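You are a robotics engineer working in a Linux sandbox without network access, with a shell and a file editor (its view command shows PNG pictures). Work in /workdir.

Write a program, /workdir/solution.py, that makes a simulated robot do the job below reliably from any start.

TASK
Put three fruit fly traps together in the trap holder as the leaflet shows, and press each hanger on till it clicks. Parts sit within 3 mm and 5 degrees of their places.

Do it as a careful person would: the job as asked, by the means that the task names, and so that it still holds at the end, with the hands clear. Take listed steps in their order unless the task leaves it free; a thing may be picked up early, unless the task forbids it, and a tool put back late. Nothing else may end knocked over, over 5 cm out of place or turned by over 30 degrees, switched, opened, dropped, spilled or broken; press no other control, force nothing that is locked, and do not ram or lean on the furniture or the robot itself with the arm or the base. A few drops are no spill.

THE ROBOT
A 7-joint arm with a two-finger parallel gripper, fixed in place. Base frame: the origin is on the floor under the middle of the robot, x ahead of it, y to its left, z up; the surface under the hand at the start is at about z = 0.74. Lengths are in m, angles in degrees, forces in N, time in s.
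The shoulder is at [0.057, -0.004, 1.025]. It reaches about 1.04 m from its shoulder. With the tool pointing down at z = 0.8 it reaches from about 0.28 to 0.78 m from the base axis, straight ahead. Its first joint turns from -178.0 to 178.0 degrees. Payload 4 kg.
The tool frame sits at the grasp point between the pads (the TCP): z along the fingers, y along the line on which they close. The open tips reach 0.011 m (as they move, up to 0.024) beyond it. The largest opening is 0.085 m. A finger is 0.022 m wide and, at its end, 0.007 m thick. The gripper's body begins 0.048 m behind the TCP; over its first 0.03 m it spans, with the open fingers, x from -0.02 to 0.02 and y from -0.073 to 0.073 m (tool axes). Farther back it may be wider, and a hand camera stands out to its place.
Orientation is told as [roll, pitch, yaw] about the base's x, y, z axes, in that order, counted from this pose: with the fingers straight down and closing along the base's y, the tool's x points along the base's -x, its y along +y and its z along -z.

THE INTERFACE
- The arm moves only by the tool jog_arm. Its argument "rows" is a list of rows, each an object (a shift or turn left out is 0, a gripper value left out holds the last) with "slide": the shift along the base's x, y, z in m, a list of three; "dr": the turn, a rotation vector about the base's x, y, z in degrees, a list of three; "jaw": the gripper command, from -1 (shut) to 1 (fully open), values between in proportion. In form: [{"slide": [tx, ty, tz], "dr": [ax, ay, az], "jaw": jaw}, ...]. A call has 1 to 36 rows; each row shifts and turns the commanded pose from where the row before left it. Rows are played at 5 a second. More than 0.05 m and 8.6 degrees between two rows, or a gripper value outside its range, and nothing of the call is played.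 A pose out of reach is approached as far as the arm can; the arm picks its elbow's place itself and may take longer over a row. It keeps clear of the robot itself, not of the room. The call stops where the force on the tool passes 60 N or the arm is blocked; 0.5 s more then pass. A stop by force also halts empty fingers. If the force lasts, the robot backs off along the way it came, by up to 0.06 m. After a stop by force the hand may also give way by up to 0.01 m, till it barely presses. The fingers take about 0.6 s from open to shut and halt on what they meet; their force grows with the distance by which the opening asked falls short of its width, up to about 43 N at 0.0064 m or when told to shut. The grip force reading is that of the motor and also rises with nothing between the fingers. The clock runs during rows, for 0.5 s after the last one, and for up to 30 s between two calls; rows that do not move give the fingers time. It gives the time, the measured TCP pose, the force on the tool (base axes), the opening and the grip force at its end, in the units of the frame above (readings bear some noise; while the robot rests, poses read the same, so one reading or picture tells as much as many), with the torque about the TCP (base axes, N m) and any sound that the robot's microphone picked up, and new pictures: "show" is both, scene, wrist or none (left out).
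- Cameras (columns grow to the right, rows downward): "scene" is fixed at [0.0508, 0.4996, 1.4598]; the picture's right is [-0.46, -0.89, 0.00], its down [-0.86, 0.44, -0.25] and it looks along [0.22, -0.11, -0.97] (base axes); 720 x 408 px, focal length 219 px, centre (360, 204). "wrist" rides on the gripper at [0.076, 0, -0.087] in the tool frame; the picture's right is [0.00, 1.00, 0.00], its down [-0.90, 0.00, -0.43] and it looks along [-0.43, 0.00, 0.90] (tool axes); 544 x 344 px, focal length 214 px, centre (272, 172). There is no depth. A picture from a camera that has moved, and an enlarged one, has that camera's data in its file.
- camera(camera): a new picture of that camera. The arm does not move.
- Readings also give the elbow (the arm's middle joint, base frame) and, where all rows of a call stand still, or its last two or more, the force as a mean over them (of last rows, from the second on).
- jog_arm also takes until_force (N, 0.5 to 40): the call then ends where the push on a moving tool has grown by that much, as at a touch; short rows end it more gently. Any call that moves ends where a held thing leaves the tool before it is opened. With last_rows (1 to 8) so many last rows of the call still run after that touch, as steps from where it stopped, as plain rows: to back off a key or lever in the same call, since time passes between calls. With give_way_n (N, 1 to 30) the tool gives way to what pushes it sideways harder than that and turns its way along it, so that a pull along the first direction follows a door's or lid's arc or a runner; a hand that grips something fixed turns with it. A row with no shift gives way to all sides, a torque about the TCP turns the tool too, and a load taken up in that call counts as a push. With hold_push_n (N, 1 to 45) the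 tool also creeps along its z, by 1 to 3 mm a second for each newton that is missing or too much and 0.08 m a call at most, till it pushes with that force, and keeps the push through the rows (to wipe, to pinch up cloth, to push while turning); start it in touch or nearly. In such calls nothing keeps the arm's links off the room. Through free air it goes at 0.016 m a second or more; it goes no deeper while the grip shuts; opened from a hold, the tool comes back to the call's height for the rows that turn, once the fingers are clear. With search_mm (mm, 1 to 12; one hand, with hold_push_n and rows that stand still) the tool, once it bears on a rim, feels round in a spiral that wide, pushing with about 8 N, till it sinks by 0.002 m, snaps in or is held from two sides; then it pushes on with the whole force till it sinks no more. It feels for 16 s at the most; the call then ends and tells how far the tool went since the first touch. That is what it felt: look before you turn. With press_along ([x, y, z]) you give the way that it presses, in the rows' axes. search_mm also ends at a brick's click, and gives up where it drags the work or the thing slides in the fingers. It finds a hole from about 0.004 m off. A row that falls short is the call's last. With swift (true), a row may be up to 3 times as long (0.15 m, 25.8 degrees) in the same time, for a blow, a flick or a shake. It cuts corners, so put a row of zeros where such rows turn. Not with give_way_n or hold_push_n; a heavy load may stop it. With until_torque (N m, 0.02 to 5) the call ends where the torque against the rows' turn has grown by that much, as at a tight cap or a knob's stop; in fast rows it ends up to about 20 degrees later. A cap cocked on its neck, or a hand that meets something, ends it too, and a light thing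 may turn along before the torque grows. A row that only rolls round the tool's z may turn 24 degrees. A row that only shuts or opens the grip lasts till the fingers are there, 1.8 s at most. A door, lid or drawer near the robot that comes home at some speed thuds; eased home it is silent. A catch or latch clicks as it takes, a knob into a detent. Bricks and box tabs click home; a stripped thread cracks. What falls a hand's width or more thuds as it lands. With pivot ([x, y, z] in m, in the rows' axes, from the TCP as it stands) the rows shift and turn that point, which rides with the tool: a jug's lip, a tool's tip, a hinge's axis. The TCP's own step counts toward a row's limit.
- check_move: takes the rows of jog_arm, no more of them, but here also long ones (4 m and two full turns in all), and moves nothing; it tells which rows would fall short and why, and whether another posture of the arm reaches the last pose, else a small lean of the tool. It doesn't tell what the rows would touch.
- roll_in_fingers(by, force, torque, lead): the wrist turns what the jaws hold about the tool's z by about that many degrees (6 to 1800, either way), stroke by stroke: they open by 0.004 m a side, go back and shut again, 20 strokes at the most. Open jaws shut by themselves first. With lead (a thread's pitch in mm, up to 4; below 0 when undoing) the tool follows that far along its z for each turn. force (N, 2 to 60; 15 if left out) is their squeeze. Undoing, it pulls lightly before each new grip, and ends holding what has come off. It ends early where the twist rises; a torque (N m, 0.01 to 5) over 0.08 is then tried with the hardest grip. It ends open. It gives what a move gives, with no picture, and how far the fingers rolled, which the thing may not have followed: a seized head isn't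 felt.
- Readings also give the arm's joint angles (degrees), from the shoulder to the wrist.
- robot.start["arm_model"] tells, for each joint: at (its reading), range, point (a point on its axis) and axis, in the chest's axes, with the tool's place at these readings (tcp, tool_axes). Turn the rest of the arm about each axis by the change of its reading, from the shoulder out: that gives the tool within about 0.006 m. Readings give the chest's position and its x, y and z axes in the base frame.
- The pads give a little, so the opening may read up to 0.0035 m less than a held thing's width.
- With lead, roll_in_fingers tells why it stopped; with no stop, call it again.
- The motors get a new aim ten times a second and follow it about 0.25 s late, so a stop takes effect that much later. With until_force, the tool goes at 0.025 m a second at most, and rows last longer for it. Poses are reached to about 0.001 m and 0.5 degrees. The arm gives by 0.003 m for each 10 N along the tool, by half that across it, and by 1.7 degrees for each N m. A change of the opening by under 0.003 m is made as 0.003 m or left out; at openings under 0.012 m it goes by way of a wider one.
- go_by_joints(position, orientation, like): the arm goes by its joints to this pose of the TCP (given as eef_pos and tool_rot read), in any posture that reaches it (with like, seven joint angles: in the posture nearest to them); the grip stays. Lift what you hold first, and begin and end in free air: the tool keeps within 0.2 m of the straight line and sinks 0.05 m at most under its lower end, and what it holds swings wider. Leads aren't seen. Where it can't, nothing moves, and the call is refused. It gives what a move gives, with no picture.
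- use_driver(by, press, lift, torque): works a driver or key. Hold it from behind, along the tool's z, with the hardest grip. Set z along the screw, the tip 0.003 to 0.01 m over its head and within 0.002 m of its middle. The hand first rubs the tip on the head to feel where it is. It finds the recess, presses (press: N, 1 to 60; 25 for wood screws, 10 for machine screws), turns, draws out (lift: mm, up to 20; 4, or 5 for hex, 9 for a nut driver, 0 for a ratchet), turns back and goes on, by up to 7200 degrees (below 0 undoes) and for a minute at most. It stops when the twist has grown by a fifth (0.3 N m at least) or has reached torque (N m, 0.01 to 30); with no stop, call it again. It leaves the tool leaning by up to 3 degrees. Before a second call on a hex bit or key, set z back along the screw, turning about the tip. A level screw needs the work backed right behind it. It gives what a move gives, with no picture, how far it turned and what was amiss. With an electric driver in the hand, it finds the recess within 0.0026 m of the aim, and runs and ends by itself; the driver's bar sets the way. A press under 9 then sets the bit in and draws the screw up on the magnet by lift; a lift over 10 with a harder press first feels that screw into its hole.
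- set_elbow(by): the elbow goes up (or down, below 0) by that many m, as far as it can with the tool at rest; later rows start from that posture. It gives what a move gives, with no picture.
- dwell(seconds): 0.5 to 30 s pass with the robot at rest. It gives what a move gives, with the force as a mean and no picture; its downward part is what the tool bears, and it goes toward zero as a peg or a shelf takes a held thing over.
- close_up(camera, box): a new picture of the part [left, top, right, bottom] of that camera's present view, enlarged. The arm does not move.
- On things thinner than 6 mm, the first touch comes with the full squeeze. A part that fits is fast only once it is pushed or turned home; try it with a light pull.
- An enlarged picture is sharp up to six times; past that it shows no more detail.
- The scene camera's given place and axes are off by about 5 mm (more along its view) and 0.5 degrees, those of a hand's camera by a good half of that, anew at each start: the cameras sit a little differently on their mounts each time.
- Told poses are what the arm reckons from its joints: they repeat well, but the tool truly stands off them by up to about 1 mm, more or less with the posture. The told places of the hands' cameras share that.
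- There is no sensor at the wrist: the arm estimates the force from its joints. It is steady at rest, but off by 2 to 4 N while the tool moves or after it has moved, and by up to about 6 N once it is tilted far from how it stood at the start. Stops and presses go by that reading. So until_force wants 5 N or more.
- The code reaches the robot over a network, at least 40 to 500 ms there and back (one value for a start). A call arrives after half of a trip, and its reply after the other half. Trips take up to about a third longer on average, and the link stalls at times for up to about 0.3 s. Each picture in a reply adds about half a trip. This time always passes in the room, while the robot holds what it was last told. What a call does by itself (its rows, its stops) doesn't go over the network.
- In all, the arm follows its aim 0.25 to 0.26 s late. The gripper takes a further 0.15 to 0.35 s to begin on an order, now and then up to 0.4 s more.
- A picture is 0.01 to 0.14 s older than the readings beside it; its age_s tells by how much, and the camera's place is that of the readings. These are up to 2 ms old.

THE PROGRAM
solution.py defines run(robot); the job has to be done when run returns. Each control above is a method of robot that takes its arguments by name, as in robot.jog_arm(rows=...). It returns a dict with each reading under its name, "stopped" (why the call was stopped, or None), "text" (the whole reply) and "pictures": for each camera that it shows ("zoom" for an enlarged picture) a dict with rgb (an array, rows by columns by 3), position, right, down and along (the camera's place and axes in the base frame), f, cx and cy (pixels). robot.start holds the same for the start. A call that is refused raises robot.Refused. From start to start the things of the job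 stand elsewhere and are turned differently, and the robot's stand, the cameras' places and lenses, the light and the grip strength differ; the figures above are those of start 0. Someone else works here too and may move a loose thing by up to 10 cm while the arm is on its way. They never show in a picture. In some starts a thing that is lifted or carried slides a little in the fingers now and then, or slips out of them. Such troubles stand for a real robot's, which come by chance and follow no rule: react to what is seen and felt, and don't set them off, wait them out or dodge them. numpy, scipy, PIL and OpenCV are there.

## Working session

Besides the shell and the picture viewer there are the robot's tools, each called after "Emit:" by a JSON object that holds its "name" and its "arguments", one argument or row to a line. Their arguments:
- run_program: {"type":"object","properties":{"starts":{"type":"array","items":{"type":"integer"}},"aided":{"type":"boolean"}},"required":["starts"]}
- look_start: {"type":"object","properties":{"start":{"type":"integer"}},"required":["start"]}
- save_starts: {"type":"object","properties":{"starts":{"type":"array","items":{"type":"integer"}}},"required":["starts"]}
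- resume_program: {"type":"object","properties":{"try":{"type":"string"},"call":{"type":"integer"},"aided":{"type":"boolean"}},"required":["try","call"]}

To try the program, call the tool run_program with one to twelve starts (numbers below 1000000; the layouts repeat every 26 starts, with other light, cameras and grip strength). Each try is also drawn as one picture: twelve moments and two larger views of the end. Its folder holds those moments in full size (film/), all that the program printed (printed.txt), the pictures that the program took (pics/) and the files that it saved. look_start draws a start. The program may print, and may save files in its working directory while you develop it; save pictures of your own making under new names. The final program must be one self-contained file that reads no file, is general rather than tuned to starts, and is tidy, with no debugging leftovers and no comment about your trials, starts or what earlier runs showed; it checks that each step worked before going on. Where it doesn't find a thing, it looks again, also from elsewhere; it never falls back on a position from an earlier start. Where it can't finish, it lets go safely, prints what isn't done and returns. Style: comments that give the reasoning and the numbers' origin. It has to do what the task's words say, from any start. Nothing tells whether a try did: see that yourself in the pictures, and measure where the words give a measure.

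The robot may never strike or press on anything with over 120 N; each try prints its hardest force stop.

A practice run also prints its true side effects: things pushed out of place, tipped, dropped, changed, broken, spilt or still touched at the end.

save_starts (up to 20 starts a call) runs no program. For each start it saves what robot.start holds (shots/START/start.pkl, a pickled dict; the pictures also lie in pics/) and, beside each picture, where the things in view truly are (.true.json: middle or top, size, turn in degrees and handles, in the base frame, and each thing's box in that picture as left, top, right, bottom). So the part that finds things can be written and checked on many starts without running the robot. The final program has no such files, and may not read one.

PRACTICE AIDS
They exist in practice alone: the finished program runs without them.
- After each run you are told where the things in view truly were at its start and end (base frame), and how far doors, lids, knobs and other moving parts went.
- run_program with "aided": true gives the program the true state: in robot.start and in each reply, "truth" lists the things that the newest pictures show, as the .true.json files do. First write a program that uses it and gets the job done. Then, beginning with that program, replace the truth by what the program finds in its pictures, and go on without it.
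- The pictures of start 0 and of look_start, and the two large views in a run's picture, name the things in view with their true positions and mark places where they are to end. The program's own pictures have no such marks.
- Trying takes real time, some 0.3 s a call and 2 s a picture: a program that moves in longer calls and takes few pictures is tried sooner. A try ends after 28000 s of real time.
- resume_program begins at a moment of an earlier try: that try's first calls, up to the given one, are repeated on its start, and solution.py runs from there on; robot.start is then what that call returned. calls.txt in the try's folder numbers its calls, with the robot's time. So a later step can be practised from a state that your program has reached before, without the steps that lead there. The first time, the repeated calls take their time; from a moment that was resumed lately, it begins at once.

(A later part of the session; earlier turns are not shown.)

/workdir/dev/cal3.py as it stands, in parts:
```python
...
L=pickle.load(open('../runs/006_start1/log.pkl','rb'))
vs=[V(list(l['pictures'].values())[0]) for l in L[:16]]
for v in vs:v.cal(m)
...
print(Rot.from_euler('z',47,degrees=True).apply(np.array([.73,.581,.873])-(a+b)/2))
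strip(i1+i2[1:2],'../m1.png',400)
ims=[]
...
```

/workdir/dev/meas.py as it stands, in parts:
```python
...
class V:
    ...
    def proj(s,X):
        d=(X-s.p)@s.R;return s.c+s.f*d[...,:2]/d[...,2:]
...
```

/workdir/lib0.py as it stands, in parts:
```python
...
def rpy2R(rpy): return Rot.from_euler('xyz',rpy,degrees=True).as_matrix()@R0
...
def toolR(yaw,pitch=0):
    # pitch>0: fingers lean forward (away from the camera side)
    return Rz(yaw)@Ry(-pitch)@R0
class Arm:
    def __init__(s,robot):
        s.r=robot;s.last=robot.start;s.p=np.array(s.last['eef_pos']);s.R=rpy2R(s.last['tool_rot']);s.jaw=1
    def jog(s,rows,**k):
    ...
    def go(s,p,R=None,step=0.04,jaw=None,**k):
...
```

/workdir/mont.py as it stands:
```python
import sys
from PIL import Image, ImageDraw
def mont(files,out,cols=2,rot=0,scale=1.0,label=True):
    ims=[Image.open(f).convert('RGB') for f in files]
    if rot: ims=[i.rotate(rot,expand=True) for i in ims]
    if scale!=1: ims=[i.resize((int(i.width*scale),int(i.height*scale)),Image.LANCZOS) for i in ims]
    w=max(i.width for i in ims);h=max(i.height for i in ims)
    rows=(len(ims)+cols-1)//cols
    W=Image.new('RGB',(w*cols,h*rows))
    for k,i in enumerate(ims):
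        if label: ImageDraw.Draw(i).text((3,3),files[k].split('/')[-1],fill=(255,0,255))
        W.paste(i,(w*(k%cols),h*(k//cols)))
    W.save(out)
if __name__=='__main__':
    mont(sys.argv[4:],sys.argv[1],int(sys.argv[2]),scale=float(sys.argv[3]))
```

Emit:
{"name": "run_program", "arguments": {
  "starts": [1]
}}

```text
start 1: the program ran to its end; ended at 48 s after 29 calls; force stops 0; side effects: none; picture: runs/007_start1/film.png
truly, at the start (base frame, m): trap bowl middle [0.301, 0.789, 0.804], turned 61.0 degrees; lure cage middle [0.378, 0.202, 0.751], turned 149.0 degrees; lure plug middle [0.291, 0.424, 0.756], turned -44.0 degrees; trap dome middle [0.699, 0.285, 0.779], turned -76.0 degrees; trap bowl middle [0.313, 0.573, 0.804], turned 175.0 degrees; lure cage middle [0.32, 0.245, 0.751], turned -135.0 degrees; lure plug middle [0.304, 0.356, 0.756], turned 15.0 degrees; trap dome middle [0.752, 0.024, 0.779], turned -14.0 degrees; trap bowl middle [0.127, 0.497, 0.804], turned -111.0 degrees; lure cage middle [0.604, 0.456, 0.751], turned -93.0 degrees; lure plug middle [0.489, 0.131, 0.756], turned -127.0 degrees; trap dome middle [0.603, 0.065, 0.779], turned 52.0 degrees; trap hanger middle [0.494, 0.277, 0.751], turned -28.0 degrees; trap hanger middle [0.544, 0.204, 0.751], turned -153.0 degrees; trap hanger middle [0.37, 0.305, 0.751], turned -153.0 degrees
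truly, at the end (base frame, m): trap bowl middle [0.301, 0.789, 0.804], turned 61.0 degrees; lure cage middle [0.378, 0.202, 0.751], turned 149.0 degrees; lure plug middle [0.291, 0.424, 0.756], turned -44.0 degrees; trap dome middle [0.699, 0.285, 0.779], turned -76.0 degrees; trap bowl middle [0.313, 0.573, 0.804], turned 175.0 degrees; lure cage middle [0.32, 0.245, 0.751], turned -135.0 degrees; lure plug middle [0.304, 0.356, 0.756], turned 15.0 degrees; trap dome middle [0.752, 0.024, 0.779], turned -14.0 degrees; trap bowl middle [0.127, 0.497, 0.804], turned -111.0 degrees; lure cage middle [0.604, 0.456, 0.751], turned -93.0 degrees; lure plug middle [0.489, 0.131, 0.756], turned -127.0 degrees; trap dome middle [0.603, 0.065, 0.779], turned 52.0 degrees; trap hanger middle [0.494, 0.277, 0.751], turned -28.0 degrees; trap hanger middle [0.544, 0.204, 0.751], turned -153.0 degrees; trap hanger middle [0.37, 0.305, 0.751], turned -153.0 degrees; leaflet middle [0.73, 0.581, 0.873], turned -47.0 degrees
[0.4799, 0.3297, 1.0502] [90.1, -38.0, -89.7] [107.0, 49.5, 52.0, 127.3, 106.4, 50.1, -48.8] [0.47999999 0.3300284  1.05003641] [ 90.0330709  -37.95909849 -90.        ]
arrive [ 0.5  0.7 -0.2] [0.07 0.12 0.  ] [0.9, 1.1, -1.1] 19.3 [41.8, 33.6, 0.2, 78.0, -0.3, 68.4, 63.5]
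still [ 0.4  0.2 -0.7] [-0.03  0.1  -0.1 ] [0.9, 1.0, -1.2] 20.6
still [ 0.4  0.2 -0.7] [-0.03  0.1  -0.1 ] [1.1, 0.9, -1.1] 21.7
again [ 0.4  0.2 -0.7] [-0.03  0.1  -0.1 ] [1.2, 0.8, -1.1] 23.1
again [-0.4 -0.4  0.6] [-0.03  0.1  -0.1 ] [0.9, 0.0, -1.4] 24.4
again [0.3 0.4 0.3] [ 0.27 -0.24  0.4 ] [0.5, 1.0, -1.4] 25.7
elbow [0.2 0.4 0.3] [ 0.27 -0.24  0.4 ] [0.6, 1.1, -1.3] 28.2 [41.8, 33.2, 0.1, 78.6, -0.1, 67.8, 63.8] 7.8, 63.8]
elbow: [0.2351, 0.15, 1.3769]
out of reach, approached as far as the arm can: row 1
chest position: [0.0001, -0.0001, 1.0248]
chest axes: [[1.0, 0.0, 0.0], [0.0, 1.0, 0.0], [0.0, 0.0, 1.0]]
again [-0.5 -0.2  0.5] [-0.36 -0.2  -0.1 ] [0.2, 0.0, -2.6] 29.6
again [ 0.3  0.5 -0.8] [-0.05  0.19 -0.1 ] [0.0, 1.0, -1.6] 30.9
[0.0003, 0, 0] [ 0.3  0.5 -0.6] [-0.03  0.1  -0.1 ] [0.0, 1.1, -1.7] 32.1
[0.0003, 0, 0] [ 0.3  0.5 -0.7] [-0.03  0.1  -0.1 ] [0.1, 1.3, -1.8] 33.4
[0.0003, 0, 0] [ 0.3  0.5 -0.7] [-0.03  0.1  -0.1 ] [0.2, 1.0, -1.8] 34.5
[0, 0.0005, 0] [ 1.   1.2 -0.6] [-0.05  0.19 -0.1 ] [1.0, 0.3, -1.2] 35.7
[0, -0.0005, 0] [ 1.  -0.4 -0.7] [-0.03  0.1  -0.1 ] [0.4, 1.1, -2.4] 36.8
[0, 0, 0.0005] [ 1.  -0.3 -0.7] [-0.05  0.19 -0.1 ] [0.3, 1.0, -2.2] 38.0
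[0, 0, -0.001] [ 1.  -0.3 -0.7] [-0.03  0.1  -0.1 ] [0.4, 1.0, -2.2] 39.1
[0, 0, -0.02] [  1.   -0.3 -20.9] [-0.05  0.19 -0.1 ] [0.1, -0.1, -1.2] 40.3
[0, 0, 0.02] [ 1.2 -0.1 -1.3] [-0.03  0.1  -0.1 ] [0.2, 0.4, -2.1] 41.4
uf [  1.    0.1 -81.4] [-0.05  0.19 -0.1 ] [-1.1, 1.7, -0.5] 45.7 None
up [ 0.5  0.3 -0.8] [ 0.1   0.03 -0.1 ] [0.7, 1.2, -1.5] 47.0
still [ 0.3  0.1 -1.3] [-0.05  0.19 -0.1 ] [0.5, 1.4, -1.3] 48.1
```

```bash
cd /workdir/dev; cat > hand.py <<'EOF'
from meas import *
import sys;sys.path.insert(0,'..')
from lib0 import rpy2R
L=pickle.load(open('../runs/007_start1/log.pkl','rb'))
r,z=L[1]
v=V(z['pictures']['zoom']);R=rpy2R(r['tool_rot']);p=np.array(r['eef_pos'])
# resample into the tool's xz plane: 3 px per mm
zz,xx=np.meshgrid(np.arange(-.22,.04,1/3000),np.arange(.12,-.12,-1/3000))
U=v.proj(p+xx[...,None]*R[:,0]+zz[...,None]*R[:,2]).astype(np.float32)
im=cv2.remap((255*(v.rgb/255)**.5).astype(np.uint8),U[...,0],U[...,1],cv2.INTER_LINEAR)
for k in range(-22,5,2):
    c=int((k*.01+.22)*3000);im[::6,min(c,im.shape[1]-1)]=(255,0,255);cv2.putText(im,str(k*10),(c,12),0,.4,(255,0,0))
for k in range(-10,12,2):
    c=int((.12-k*.01)*3000);im[c,::6]=(255,0,255);cv2.putText(im,str(k*10),(0,c),0,.4,(255,0,0))
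Image.fromarray(im).save('../m1.png')
EOF
python3 hand.py
```

```text
(no output)
```

View /workdir/m1.png

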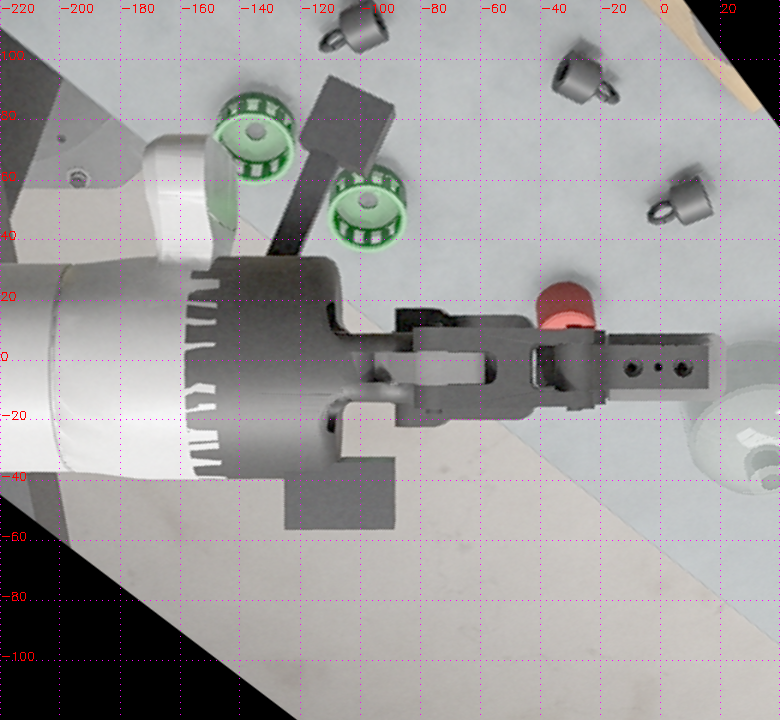

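```bash
cd /workdir; cp lib0.py solution.py; cat >> solution.py <<'EOF'
def run(robot):
    a=Arm(robot)
    c=robot.start['pictures']['scene']['position'];print(c)
    for dz in (-.2,-.3,-.4):
        t=np.array([c[0],c[1],c[2]+dz]);t[:2]*=min(1,.6/np.hypot(*t[:2]))
        az0=np.arctan2(a.p[1],a.p[0]);az1=np.arctan2(t[1],t[0]);m=.5*np.array([np.cos((az0+az1)/2),np.sin((az0+az1)/2),0])+[0,0,t[2]]
        print(t,robot.check_move(rows=[{'slide':list(m-a.p)},{'slide':list(t-m),'dr':[0,0,np.degrees(az1-az0)*.7]}])['text'])
    a.go([.5,.0,1.05],toolR(-60))
    a.go([.55,.0,1.15],toolR(-80,-70))
    r=robot.camera(camera='wrist')
    r=a.go([.5,.1,1.25],toolR(-70,-115));print(r['text'])
    r=robot.camera(camera='wrist')
EOF
```

```text
(no output)
```

Emit:
{"name": "run_program", "arguments": {
  "starts": [4,12]
}}

```text
start 4: the program ran to its end; ended at 4 s after 8 calls; force stops 0; side effects: none; picture: runs/008_start4/film.png
truly, at the start (base frame, m): trap bowl middle [0.321, 0.785, 0.804], turned 133.0 degrees; lure cage middle [0.16, 0.338, 0.751], turned -130.0 degrees; lure plug middle [0.413, 0.272, 0.756], turned -24.0 degrees; trap dome middle [0.677, 0.258, 0.779], turned -31.0 degrees; trap bowl middle [0.287, 0.613, 0.804], turned -40.0 degrees; lure cage middle [0.286, 0.417, 0.751], turned -53.0 degrees; lure plug middle [0.366, 0.174, 0.756], turned 33.0 degrees; trap dome middle [0.689, 0.059, 0.779], turned 143.0 degrees; trap bowl middle [0.188, 0.515, 0.804], turned 34.0 degrees; lure cage middle [0.535, 0.413, 0.751], turned 26.0 degrees; lure plug middle [0.214, 0.37, 0.756], turned -48.0 degrees; trap dome middle [0.499, 0.048, 0.779], turned 15.0 degrees; trap hanger middle [0.596, 0.334, 0.751], turned -51.0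 degrees; trap hanger middle [0.31, 0.2, 0.751], turned -123.0 degrees; trap hanger middle [0.394, 0.344, 0.751], turned -140.0 degrees
truly, at the end (base frame, m): trap bowl middle [0.321, 0.785, 0.804], turned 133.0 degrees; lure cage middle [0.16, 0.338, 0.751], turned -130.0 degrees; lure plug middle [0.413, 0.272, 0.756], turned -24.0 degrees; trap dome middle [0.677, 0.258, 0.779], turned -31.0 degrees; trap bowl middle [0.287, 0.613, 0.804], turned -40.0 degrees; lure cage middle [0.286, 0.417, 0.751], turned -53.0 degrees; lure plug middle [0.366, 0.174, 0.756], turned 33.0 degrees; trap dome middle [0.689, 0.059, 0.779], turned 143.0 degrees; trap bowl middle [0.188, 0.515, 0.804], turned 34.0 degrees; lure cage middle [0.535, 0.413, 0.751], turned 26.0 degrees; lure plug middle [0.214, 0.37, 0.756], turned -48.0 degrees; trap dome middle [0.499, 0.048, 0.779], turned 15.0 degrees; trap hanger middle [0.596, 0.334, 0.751], turned -51.0 degrees; trap hanger middle [0.31, 0.2, 0.751], turned -123.0 degrees; trap hanger middle [0.394, 0.344, 0.751], turned -140.0 degrees
[0.0526 0.5008 1.3009]
[0.0526 0.5008 1.1009] every row is in reach
[0.0526 0.5008 1.0009] every row is in reach
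[0.0526 0.5008 0.9009] every row is in reach
time_s: 4.2
eef_pos: [0.5013, -0.007, 1.0441]
tool_rot: [0.6, 0.7, -54.4]
force: [-0.9, 0.0, 0.4]
moment: [0.19, -0.07, -0.05]
opening: 0.0853
grip_force: 0.0
joint angles: [40.2, 62.2, 118.3, 85.8, -61.4, 117.7, -174.9]
elbow: [0.356, 0.2311, 1.2157]
out of reach, approached as far as the arm can: row 1 (row 1: joint 6, 7 at its end (1 is at the shoulder); short by 0.015 m and 7.0 degrees)
joints allow a turn about the tool's z of: [0.0, -360.0]
chest position: [-0.0, -0.0, 1.0247]
chest axes: [[1.0, 0.0, 0.0], [0.0, 1.0, 0.0], [0.0, 0.0, 1.0]]

start 12: the program ran to its end; ended at 9 s after 8 calls; force stops 0; side effects: none; picture: runs/008_start12/film.png
truly, at the start (base frame, m): trap bowl middle [0.521, 0.162, 0.804], turned -166.0 degrees; lure cage middle [0.646, 0.235, 0.751], turned -99.0 degrees; lure plug middle [0.432, -0.198, 0.756], turned -174.0 degrees; trap dome middle [0.675, -0.347, 0.779], turned 55.0 degrees; trap bowl middle [0.341, 0.31, 0.804], turned 94.0 degrees; lure cage middle [0.275, -0.037, 0.751], turned 110.0 degrees; lure plug middle [0.668, 0.04, 0.756], turned -99.0 degrees; trap dome middle [0.425, -0.481, 0.779], turned 39.0 degrees; trap bowl middle [0.347, 0.161, 0.804], turned 8.0 degrees; lure cage middle [0.317, 0.066, 0.751], turned 67.0 degrees; lure plug middle [0.357, -0.346, 0.756], turned -62.0 degrees; trap dome middle [0.371, -0.092, 0.779], turned -100.0 degrees; trap hanger middle [0.442, -0.269, 0.751], turned -94.0 degrees; trap hanger middle [0.406, 0.018, 0.751], turned -83.0 degrees; trap hanger middle [0.69, -0.065, 0.751], turned -94.0 degrees
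truly, at the end (base frame, m): trap bowl middle [0.521, 0.162, 0.804], turned -166.0 degrees; lure cage middle [0.646, 0.235, 0.751], turned -99.0 degrees; lure plug middle [0.432, -0.198, 0.756], turned -174.0 degrees; trap dome middle [0.675, -0.347, 0.779], turned 55.0 degrees; trap bowl middle [0.341, 0.31, 0.804], turned 94.0 degrees; lure cage middle [0.275, -0.037, 0.751], turned 110.0 degrees; lure plug middle [0.668, 0.04, 0.756], turned -99.0 degrees; trap dome middle [0.425, -0.481, 0.779], turned 39.0 degrees; trap bowl middle [0.347, 0.161, 0.804], turned 8.0 degrees; lure cage middle [0.317, 0.066, 0.751], turned 67.0 degrees; lure plug middle [0.357, -0.346, 0.756], turned -62.0 degrees; trap dome middle [0.371, -0.092, 0.779], turned -100.0 degrees; trap hanger middle [0.442, -0.269, 0.751], turned -94.0 degrees; trap hanger middle [0.406, 0.018, 0.751], turned -83.0 degrees; trap hanger middle [0.69, -0.065, 0.751], turned -94.0 degrees; leaflet middle [0.822, -0.036, 0.873], turned -88.0 degrees
[0.399  0.4977 1.3007]
[0.3752986  0.46813562 1.1007    ] every row is in reach
[0.3752986  0.46813562 1.0007    ] every row is in reach
[0.3752986  0.46813562 0.9007    ] every row is in reach
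time_s: 8.4
eef_pos: [0.4901, -0.0152, 1.0487]
tool_rot: [0.1, 0.6, -57.0]
force: [-0.8, 0.8, 0.1]
moment: [-0.21, -0.08, 0.03]
opening: 0.0853
grip_force: 0.1
joint angles: [40.1, 61.6, 119.3, 86.8, -59.7, 117.7, -175.3]
elbow: [0.3549, 0.2289, 1.2201]
out of reach, approached as far as the arm can: row 1 (row 1: joint 6, 7 at its end (1 is at the shoulder); short by 0.015 m and 7.0 degrees)
joints allow a turn about the tool's z of: [0.0, -360.0]
chest position: [0.0002, -0.0001, 1.025]
chest axes: [[1.0, 0.0, 0.0], [0.0, 1.0, 0.0], [0.0, 0.0, 1.0]]
```

```bash
mkdir -p /workdir/src; cd /workdir; cat > src/a_geom.py <<'EOF'
"""Put three fruit fly traps together in the trap holder.

The leaflet's order is: the three bowls into the rings, then onto each bowl's
stem a lure cage (open side up), a lure plug, a dome and last a hanger, whose
eye lies along the holder and which is pressed on till it clicks.

Everything is found with the wrist camera, by fitting the outlines of the
parts to the edges in its pictures.  Lengths are in m and angles in degrees
unless a name or comment says otherwise.
"""
import itertools
from dataclasses import dataclass, replace

import cv2
import numpy as np
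from scipy.optimize import least_squares
from scipy.spatial import ConvexHull
from scipy.spatial.transform import Rotation

MM = 1e-3
UP = np.array([0.0, 0.0, 1.0])
TABLE = 0.74                    # height of the table top, from the task


class Failure(Exception):
    """A step that could not be done."""


# ---------------------------------------------------------------- geometry

def unit(v):
    return v / np.maximum(np.linalg.norm(v, axis=-1, keepdims=True), 1e-12)


def turn(axis, angle):
    """Rotation matrix about 'x', 'y' or 'z'."""
    return Rotation.from_euler(axis, angle, degrees=True).as_matrix()


def rotvec(vector):
    """Rotation matrix of a rotation vector in radians."""
    return Rotation.from_rotvec(vector).as_matrix()


def wrap(angle, period=360.0):
    return (angle + period / 2) % period - period / 2


def bearing(v):
    return float(np.degrees(np.arctan2(v[1], v[0])))


def level(angle):
    """Level unit vector with this bearing."""
    return turn('z', angle)[:, 0]


def apart(a, b):
    """Distance of two points seen from above."""
    return float(np.hypot(a[0] - b[0], a[1] - b[1]))


def at_height(point, z):
    return np.array([point[0], point[1], z])


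@dataclass(frozen=True)
class Frame:
    """A rigid placement: an origin, and axes as the columns of a matrix."""
    origin: np.ndarray
    axes: np.ndarray

    def out(self, points):
        return np.asarray(points) @ self.axes.T + self.origin

    def into(self, points):
        return (np.asarray(points) - self.origin) @ self.axes

    def __matmul__(self, other):
        return Frame(self.out(other.origin), self.axes @ other.axes)

    def inverse(self):
        return Frame(-self.origin @ self.axes, self.axes.T)

    def shifted(self, by):
        return Frame(self.origin + by, self.axes)

    @property
    def axis(self):
        return self.axes[:, 2]

    @property
    def tilt(self):
        return float(np.degrees(np.arccos(np.clip(self.axes[2, 2], -1, 1))))


@dataclass(frozen=True)
class Pose:
    """A pose of the hand.

    heading: bearing of the camera's side of the hand (the tool's x);
    lean:    the fingers point toward the heading by this much;
    roll:    the fingers point to the left of the heading by this much.
    """
    tcp: np.ndarray
    heading: float
    lean: float = 0.0
    roll: float = 0.0

    @property
    def frame(self):
        axes = turn('z', self.heading) @ turn('x', self.roll) @ turn('y', -self.lean)
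        return Frame(self.tcp, axes * [1, -1, -1])

    @staticmethod
    def of(frame):
        heading, roll, pitch = Rotation.from_matrix(frame.axes * [1, -1, -1]).as_euler('ZXY', degrees=True)
        return Pose(frame.origin, heading, -pitch, roll)

    def shifted(self, by):
        return replace(self, tcp=self.tcp + by)

    def at(self, z):
        return replace(self, tcp=at_height(self.tcp, z))

EOF
cat > src/e_arm.py <<'EOF'

# ---------------------------------------------------------------- the arm

class Stopped(Exception):
    """A move that was to run freely ended early."""


class Arm:
    """Moves the hand and keeps track of the commanded pose.

    The arm sticks within about 1 mm of its aim and rows add up on the aim, not
    on the measured pose.  So the aim is what is tracked here; it is taken anew
    from the readings only after a call that ended early or fell short.
    """
    ROW_STEP, ROW_TURN = 0.045, 8.0     # just under the interface's limits for a row
    MOST_SWING = 160                    # joint 7 ends at 175 from "camera away from the base"

    def __init__(self, robot):
        self.robot = robot
        self.jaw = 1.0
        self.sounds = []
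        self._read(robot.start)
        self.aim = self.pose
        model = robot.start['arm_model']
        points = np.array(model['point'] + [model['tcp']])
        chest = Frame(np.array(robot.start['chest position']), np.array(robot.start['chest axes']).T)
        self.shoulder = chest.out(points[1])
        self.upper, self.fore, self.wrist = (np.linalg.norm(points[b] - points[a])
                                             for a, b in ((1, 3), (3, 5), (5, 7)))

    def _read(self, reply):
        self.reply = reply
        axes = Rotation.from_euler('xyz', reply['tool_rot'], degrees=True).as_matrix() * [-1, 1, -1]
        self.pose = Pose.of(Frame(np.array(reply['eef_pos']), axes))
        self.opening = reply['opening']
        self.force = np.array(reply['force'])

    # Paths run in cylinder coordinates round the shoulder, so that they neither
    # cut through the robot's column nor wind joint 7 past its end.

    def azimuth(self, point):
        return bearing(point - self.shoulder)

    def radius(self, point):
        return apart(point, self.shoulder)

    def swing(self, pose):
        """The hand's heading counted from straight outward: about joint 7's angle."""
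        return wrap(pose.heading - self.azimuth(pose.tcp))

    def polar(self, radius, azimuth, z, swing, lean=0.0, roll=0.0):
        return Pose(at_height(self.shoulder + radius * level(azimuth), z), azimuth + swing, lean, roll)

    def path(self, start, goal, step=ROW_STEP, ease=False):
        """The poses after each row from start to goal."""
        a, b = (np.array([self.radius(p.tcp), self.azimuth(p.tcp), p.tcp[2], self.swing(p), p.lean, p.roll])
                for p in (start, goal))
        change = b - a
        change[1] = wrap(change[1])
        length = np.linalg.norm([change[0], np.radians(change[1]) * max(a[0], b[0]), change[2]])
        angle = np.hypot(abs(change[1] + change[3]) + abs(change[5]), change[4]) + abs(change[5])
        count = max(1, int(np.ceil(max(length / step, angle / self.ROW_TURN) - 1e-6)))
        steps = np.ones(count)
        if ease and count > 1:
            steps = np.r_[0.4, steps[1:], 0.4, 0.2]
        return [self.polar(*(a + change * t)) for t in np.cumsum(steps) / steps.sum()]

    @staticmethod
    def rows(start, poses):
        frames = [p.frame for p in [start] + poses]
        return [{'slide': (b.origin - a.origin).tolist(),
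                 'dr': Rotation.from_matrix(b.axes @ a.axes.T).as_rotvec(degrees=True).tolist()}
                for a, b in zip(frames, frames[1:])]

    def strain(self, pose):
        """How near a pose is to the arm's limits, elbow up: 0 is easy, over 1 is out of reach."""
        finger = pose.frame.axis
        to_wrist = pose.tcp - self.wrist * finger - self.shoulder
        span = np.linalg.norm(to_wrist)
        longest = self.upper + self.fore
        if span > longest - 0.004 or span < 0.27 or np.hypot(*to_wrist[:2]) < 0.15:
            return 2.0
        ahead = to_wrist / span
        along = (span ** 2 + self.upper ** 2 - self.fore ** 2) / (2 * span)
        elbow = ahead * along + unit(UP - ahead * ahead[2]) * np.sqrt(max(self.upper ** 2 - along ** 2, 0))
        bend = np.degrees(np.arccos(np.clip(unit(to_wrist - elbow) @ finger, -1, 1)))
        return max(0.0, 1 - (longest - 0.004 - span) / 0.04, 1 - (span - 0.27) / 0.06,
                   1 - (113 - bend) / 12, 1 - (self.MOST_SWING - abs(self.swing(pose))) / 40)

    def reaches(self, waypoints):
        """Asks the robot whether it could follow these waypoints from where it is."""
        legs = [self.path(a, b) for a, b in zip([self.aim] + waypoints, waypoints)]
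        stride = 1
        while True:
            poses = [p for leg in legs for p in leg[::-stride][::-1]]
            if len(poses) <= 36:
                break
            stride += 1
        try:
            return 'would fall short' not in self.robot.check_move(rows=self.rows(self.aim, poses))
        except self.robot.Refused:
            return False

    def play(self, poses, **options):
        """Plays rows through these poses; returns why it ended early, or None."""
        for first in range(0, len(poses), 36):
            batch = poses[first:first + 36]
            rows = self.rows(self.aim, batch)
            rows[0]['jaw'] = self.jaw
            self._read(self.robot.jog_arm(rows=rows, **options))
            self.sounds += [line for line in self.reply['text'].splitlines() if 'sound' in line or 'heard' in line]
            reason = self.reply['stopped']
            if not reason and 'out of reach' in self.reply['text']:
                reason = 'out of reach'
            self.aim = self.pose if reason else batch[-1]
            if reason:
                return reason
        return None

    def move(self, *waypoints, step=ROW_STEP):
        """Goes through free air and comes to rest."""
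        poses = []
        for start, goal in zip((self.aim,) + waypoints, waypoints):
            poses += self.path(start, goal, step, ease=True)
        reason = self.play(poses + poses[-1:])
        if reason:
            raise Stopped(reason)

    def feel(self, goal, force, step=0.004):
        """Goes slowly to the goal; returns why it ended early (a touch), or None."""
        return self.play(self.path(self.aim, goal, step), until_force=force)

    def set_jaws(self, opening):
        """The command is in proportion to the opening; 5 rows cover its delay and travel."""
        self.jaw = float(np.clip(2 * opening / FULL_OPENING - 1, -1, 1))
        self.play([self.aim] * 5)

    def raise_elbow(self):
        """Turning the hand drags the elbow sideways, which uses up the wrist's range."""
        if abs(self.reply['joint angles'][2]) > 25:
            self._read(self.robot.set_elbow(by=0.3))

EOF
cat > build.sh <<'EOF'
#!/bin/bash
# usage: build.sh [tail file]   concatenates the sources into solution.py
cd /workdir; cat src/[a-y]_*.py ${1:-} > solution.py; python3 -c "import ast;ast.parse(open('solution.py').read())"
EOF
chmod +x build.sh
cat > dev/t_mast.py <<'EOF'
FULL_OPENING=.085
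def run(robot):
    a=Arm(robot)
    c=np.array(robot.start['pictures']['scene']['position']);az=a.azimuth(c)
    a.move(a.aim.at(1.08));a.move(a.polar(.5,az-55,1.08,90));print(a.reply['joint angles'],a.upper,a.fore,a.wrist,a.shoulder)
    a.raise_elbow();print(a.reply['joint angles'])
    a.move(a.polar(.55,az-45,1.2,90,100));print(a.reply['joint angles'])
    robot.camera(camera='wrist')
EOF
./build.sh dev/t_mast.py
```

```text
(no output)
```

Emit:
{"name": "run_program", "arguments": {
  "starts": [4]
}}

```text
start 4: the program ran to its end; ended at 17 s after 6 calls; force stops 0; side effects: none; picture: runs/009_start4/film.png
truly, at the start (base frame, m): trap bowl middle [0.321, 0.785, 0.804], turned 133.0 degrees; lure cage middle [0.16, 0.338, 0.751], turned -130.0 degrees; lure plug middle [0.413, 0.272, 0.756], turned -24.0 degrees; trap dome middle [0.677, 0.258, 0.779], turned -31.0 degrees; trap bowl middle [0.287, 0.613, 0.804], turned -40.0 degrees; lure cage middle [0.286, 0.417, 0.751], turned -53.0 degrees; lure plug middle [0.366, 0.174, 0.756], turned 33.0 degrees; trap dome middle [0.689, 0.059, 0.779], turned 143.0 degrees; trap bowl middle [0.188, 0.515, 0.804], turned 34.0 degrees; lure cage middle [0.535, 0.413, 0.751], turned 26.0 degrees; lure plug middle [0.214, 0.37, 0.756], turned -48.0 degrees; trap dome middle [0.499, 0.048, 0.779], turned 15.0 degrees; trap hanger middle [0.596, 0.334, 0.751], turned -51.0 degrees; trap hanger middle [0.31, 0.2, 0.751], turned -123.0 degrees; trap hanger middle [0.394, 0.344, 0.751], turned -140.0 degrees
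truly, at the end (base frame, m): trap bowl middle [0.321, 0.785, 0.804], turned 133.0 degrees; lure cage middle [0.16, 0.338, 0.751], turned -130.0 degrees; lure plug middle [0.413, 0.272, 0.756], turned -24.0 degrees; trap dome middle [0.677, 0.258, 0.779], turned -31.0 degrees; trap bowl middle [0.287, 0.613, 0.804], turned -40.0 degrees; lure cage middle [0.286, 0.417, 0.751], turned -53.0 degrees; lure plug middle [0.366, 0.174, 0.756], turned 33.0 degrees; trap dome middle [0.689, 0.059, 0.779], turned 143.0 degrees; trap bowl middle [0.188, 0.515, 0.804], turned 34.0 degrees; lure cage middle [0.535, 0.413, 0.751], turned 26.0 degrees; lure plug middle [0.214, 0.37, 0.756], turned -48.0 degrees; trap dome middle [0.499, 0.048, 0.779], turned 15.0 degrees; trap hanger middle [0.596, 0.334, 0.751], turned -51.0 degrees; trap hanger middle [0.31, 0.2, 0.751], turned -123.0 degrees; trap hanger middle [0.394, 0.344, 0.751], turned -140.0 degrees
[20.0, 28.5, -27.7, 65.9, 12.9, 88.5, 80.9] 0.4208048003528477 0.31448513478382406 0.30950003231017603 [ 0.06170204 -0.00507532  1.0247    ]
[28.1, 26.6, -12.6, 66.2, 5.7, 87.7, 86.4]
[1.2, 59.8, -39.1, 58.3, -61.3, 103.0, 106.4]
```

```bash
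cd /workdir; ls runs/009_start4/pics; python3 -c "
from mont import mont
import glob
mont([sorted(glob.glob('runs/009_start4/pics/*wrist.png'))[-1]],'m1.png',1,rot=180)"
```

```text
000_scene.json
000_scene.png
000_wrist.json
000_wrist.png
008_wrist.json
008_wrist.png
```

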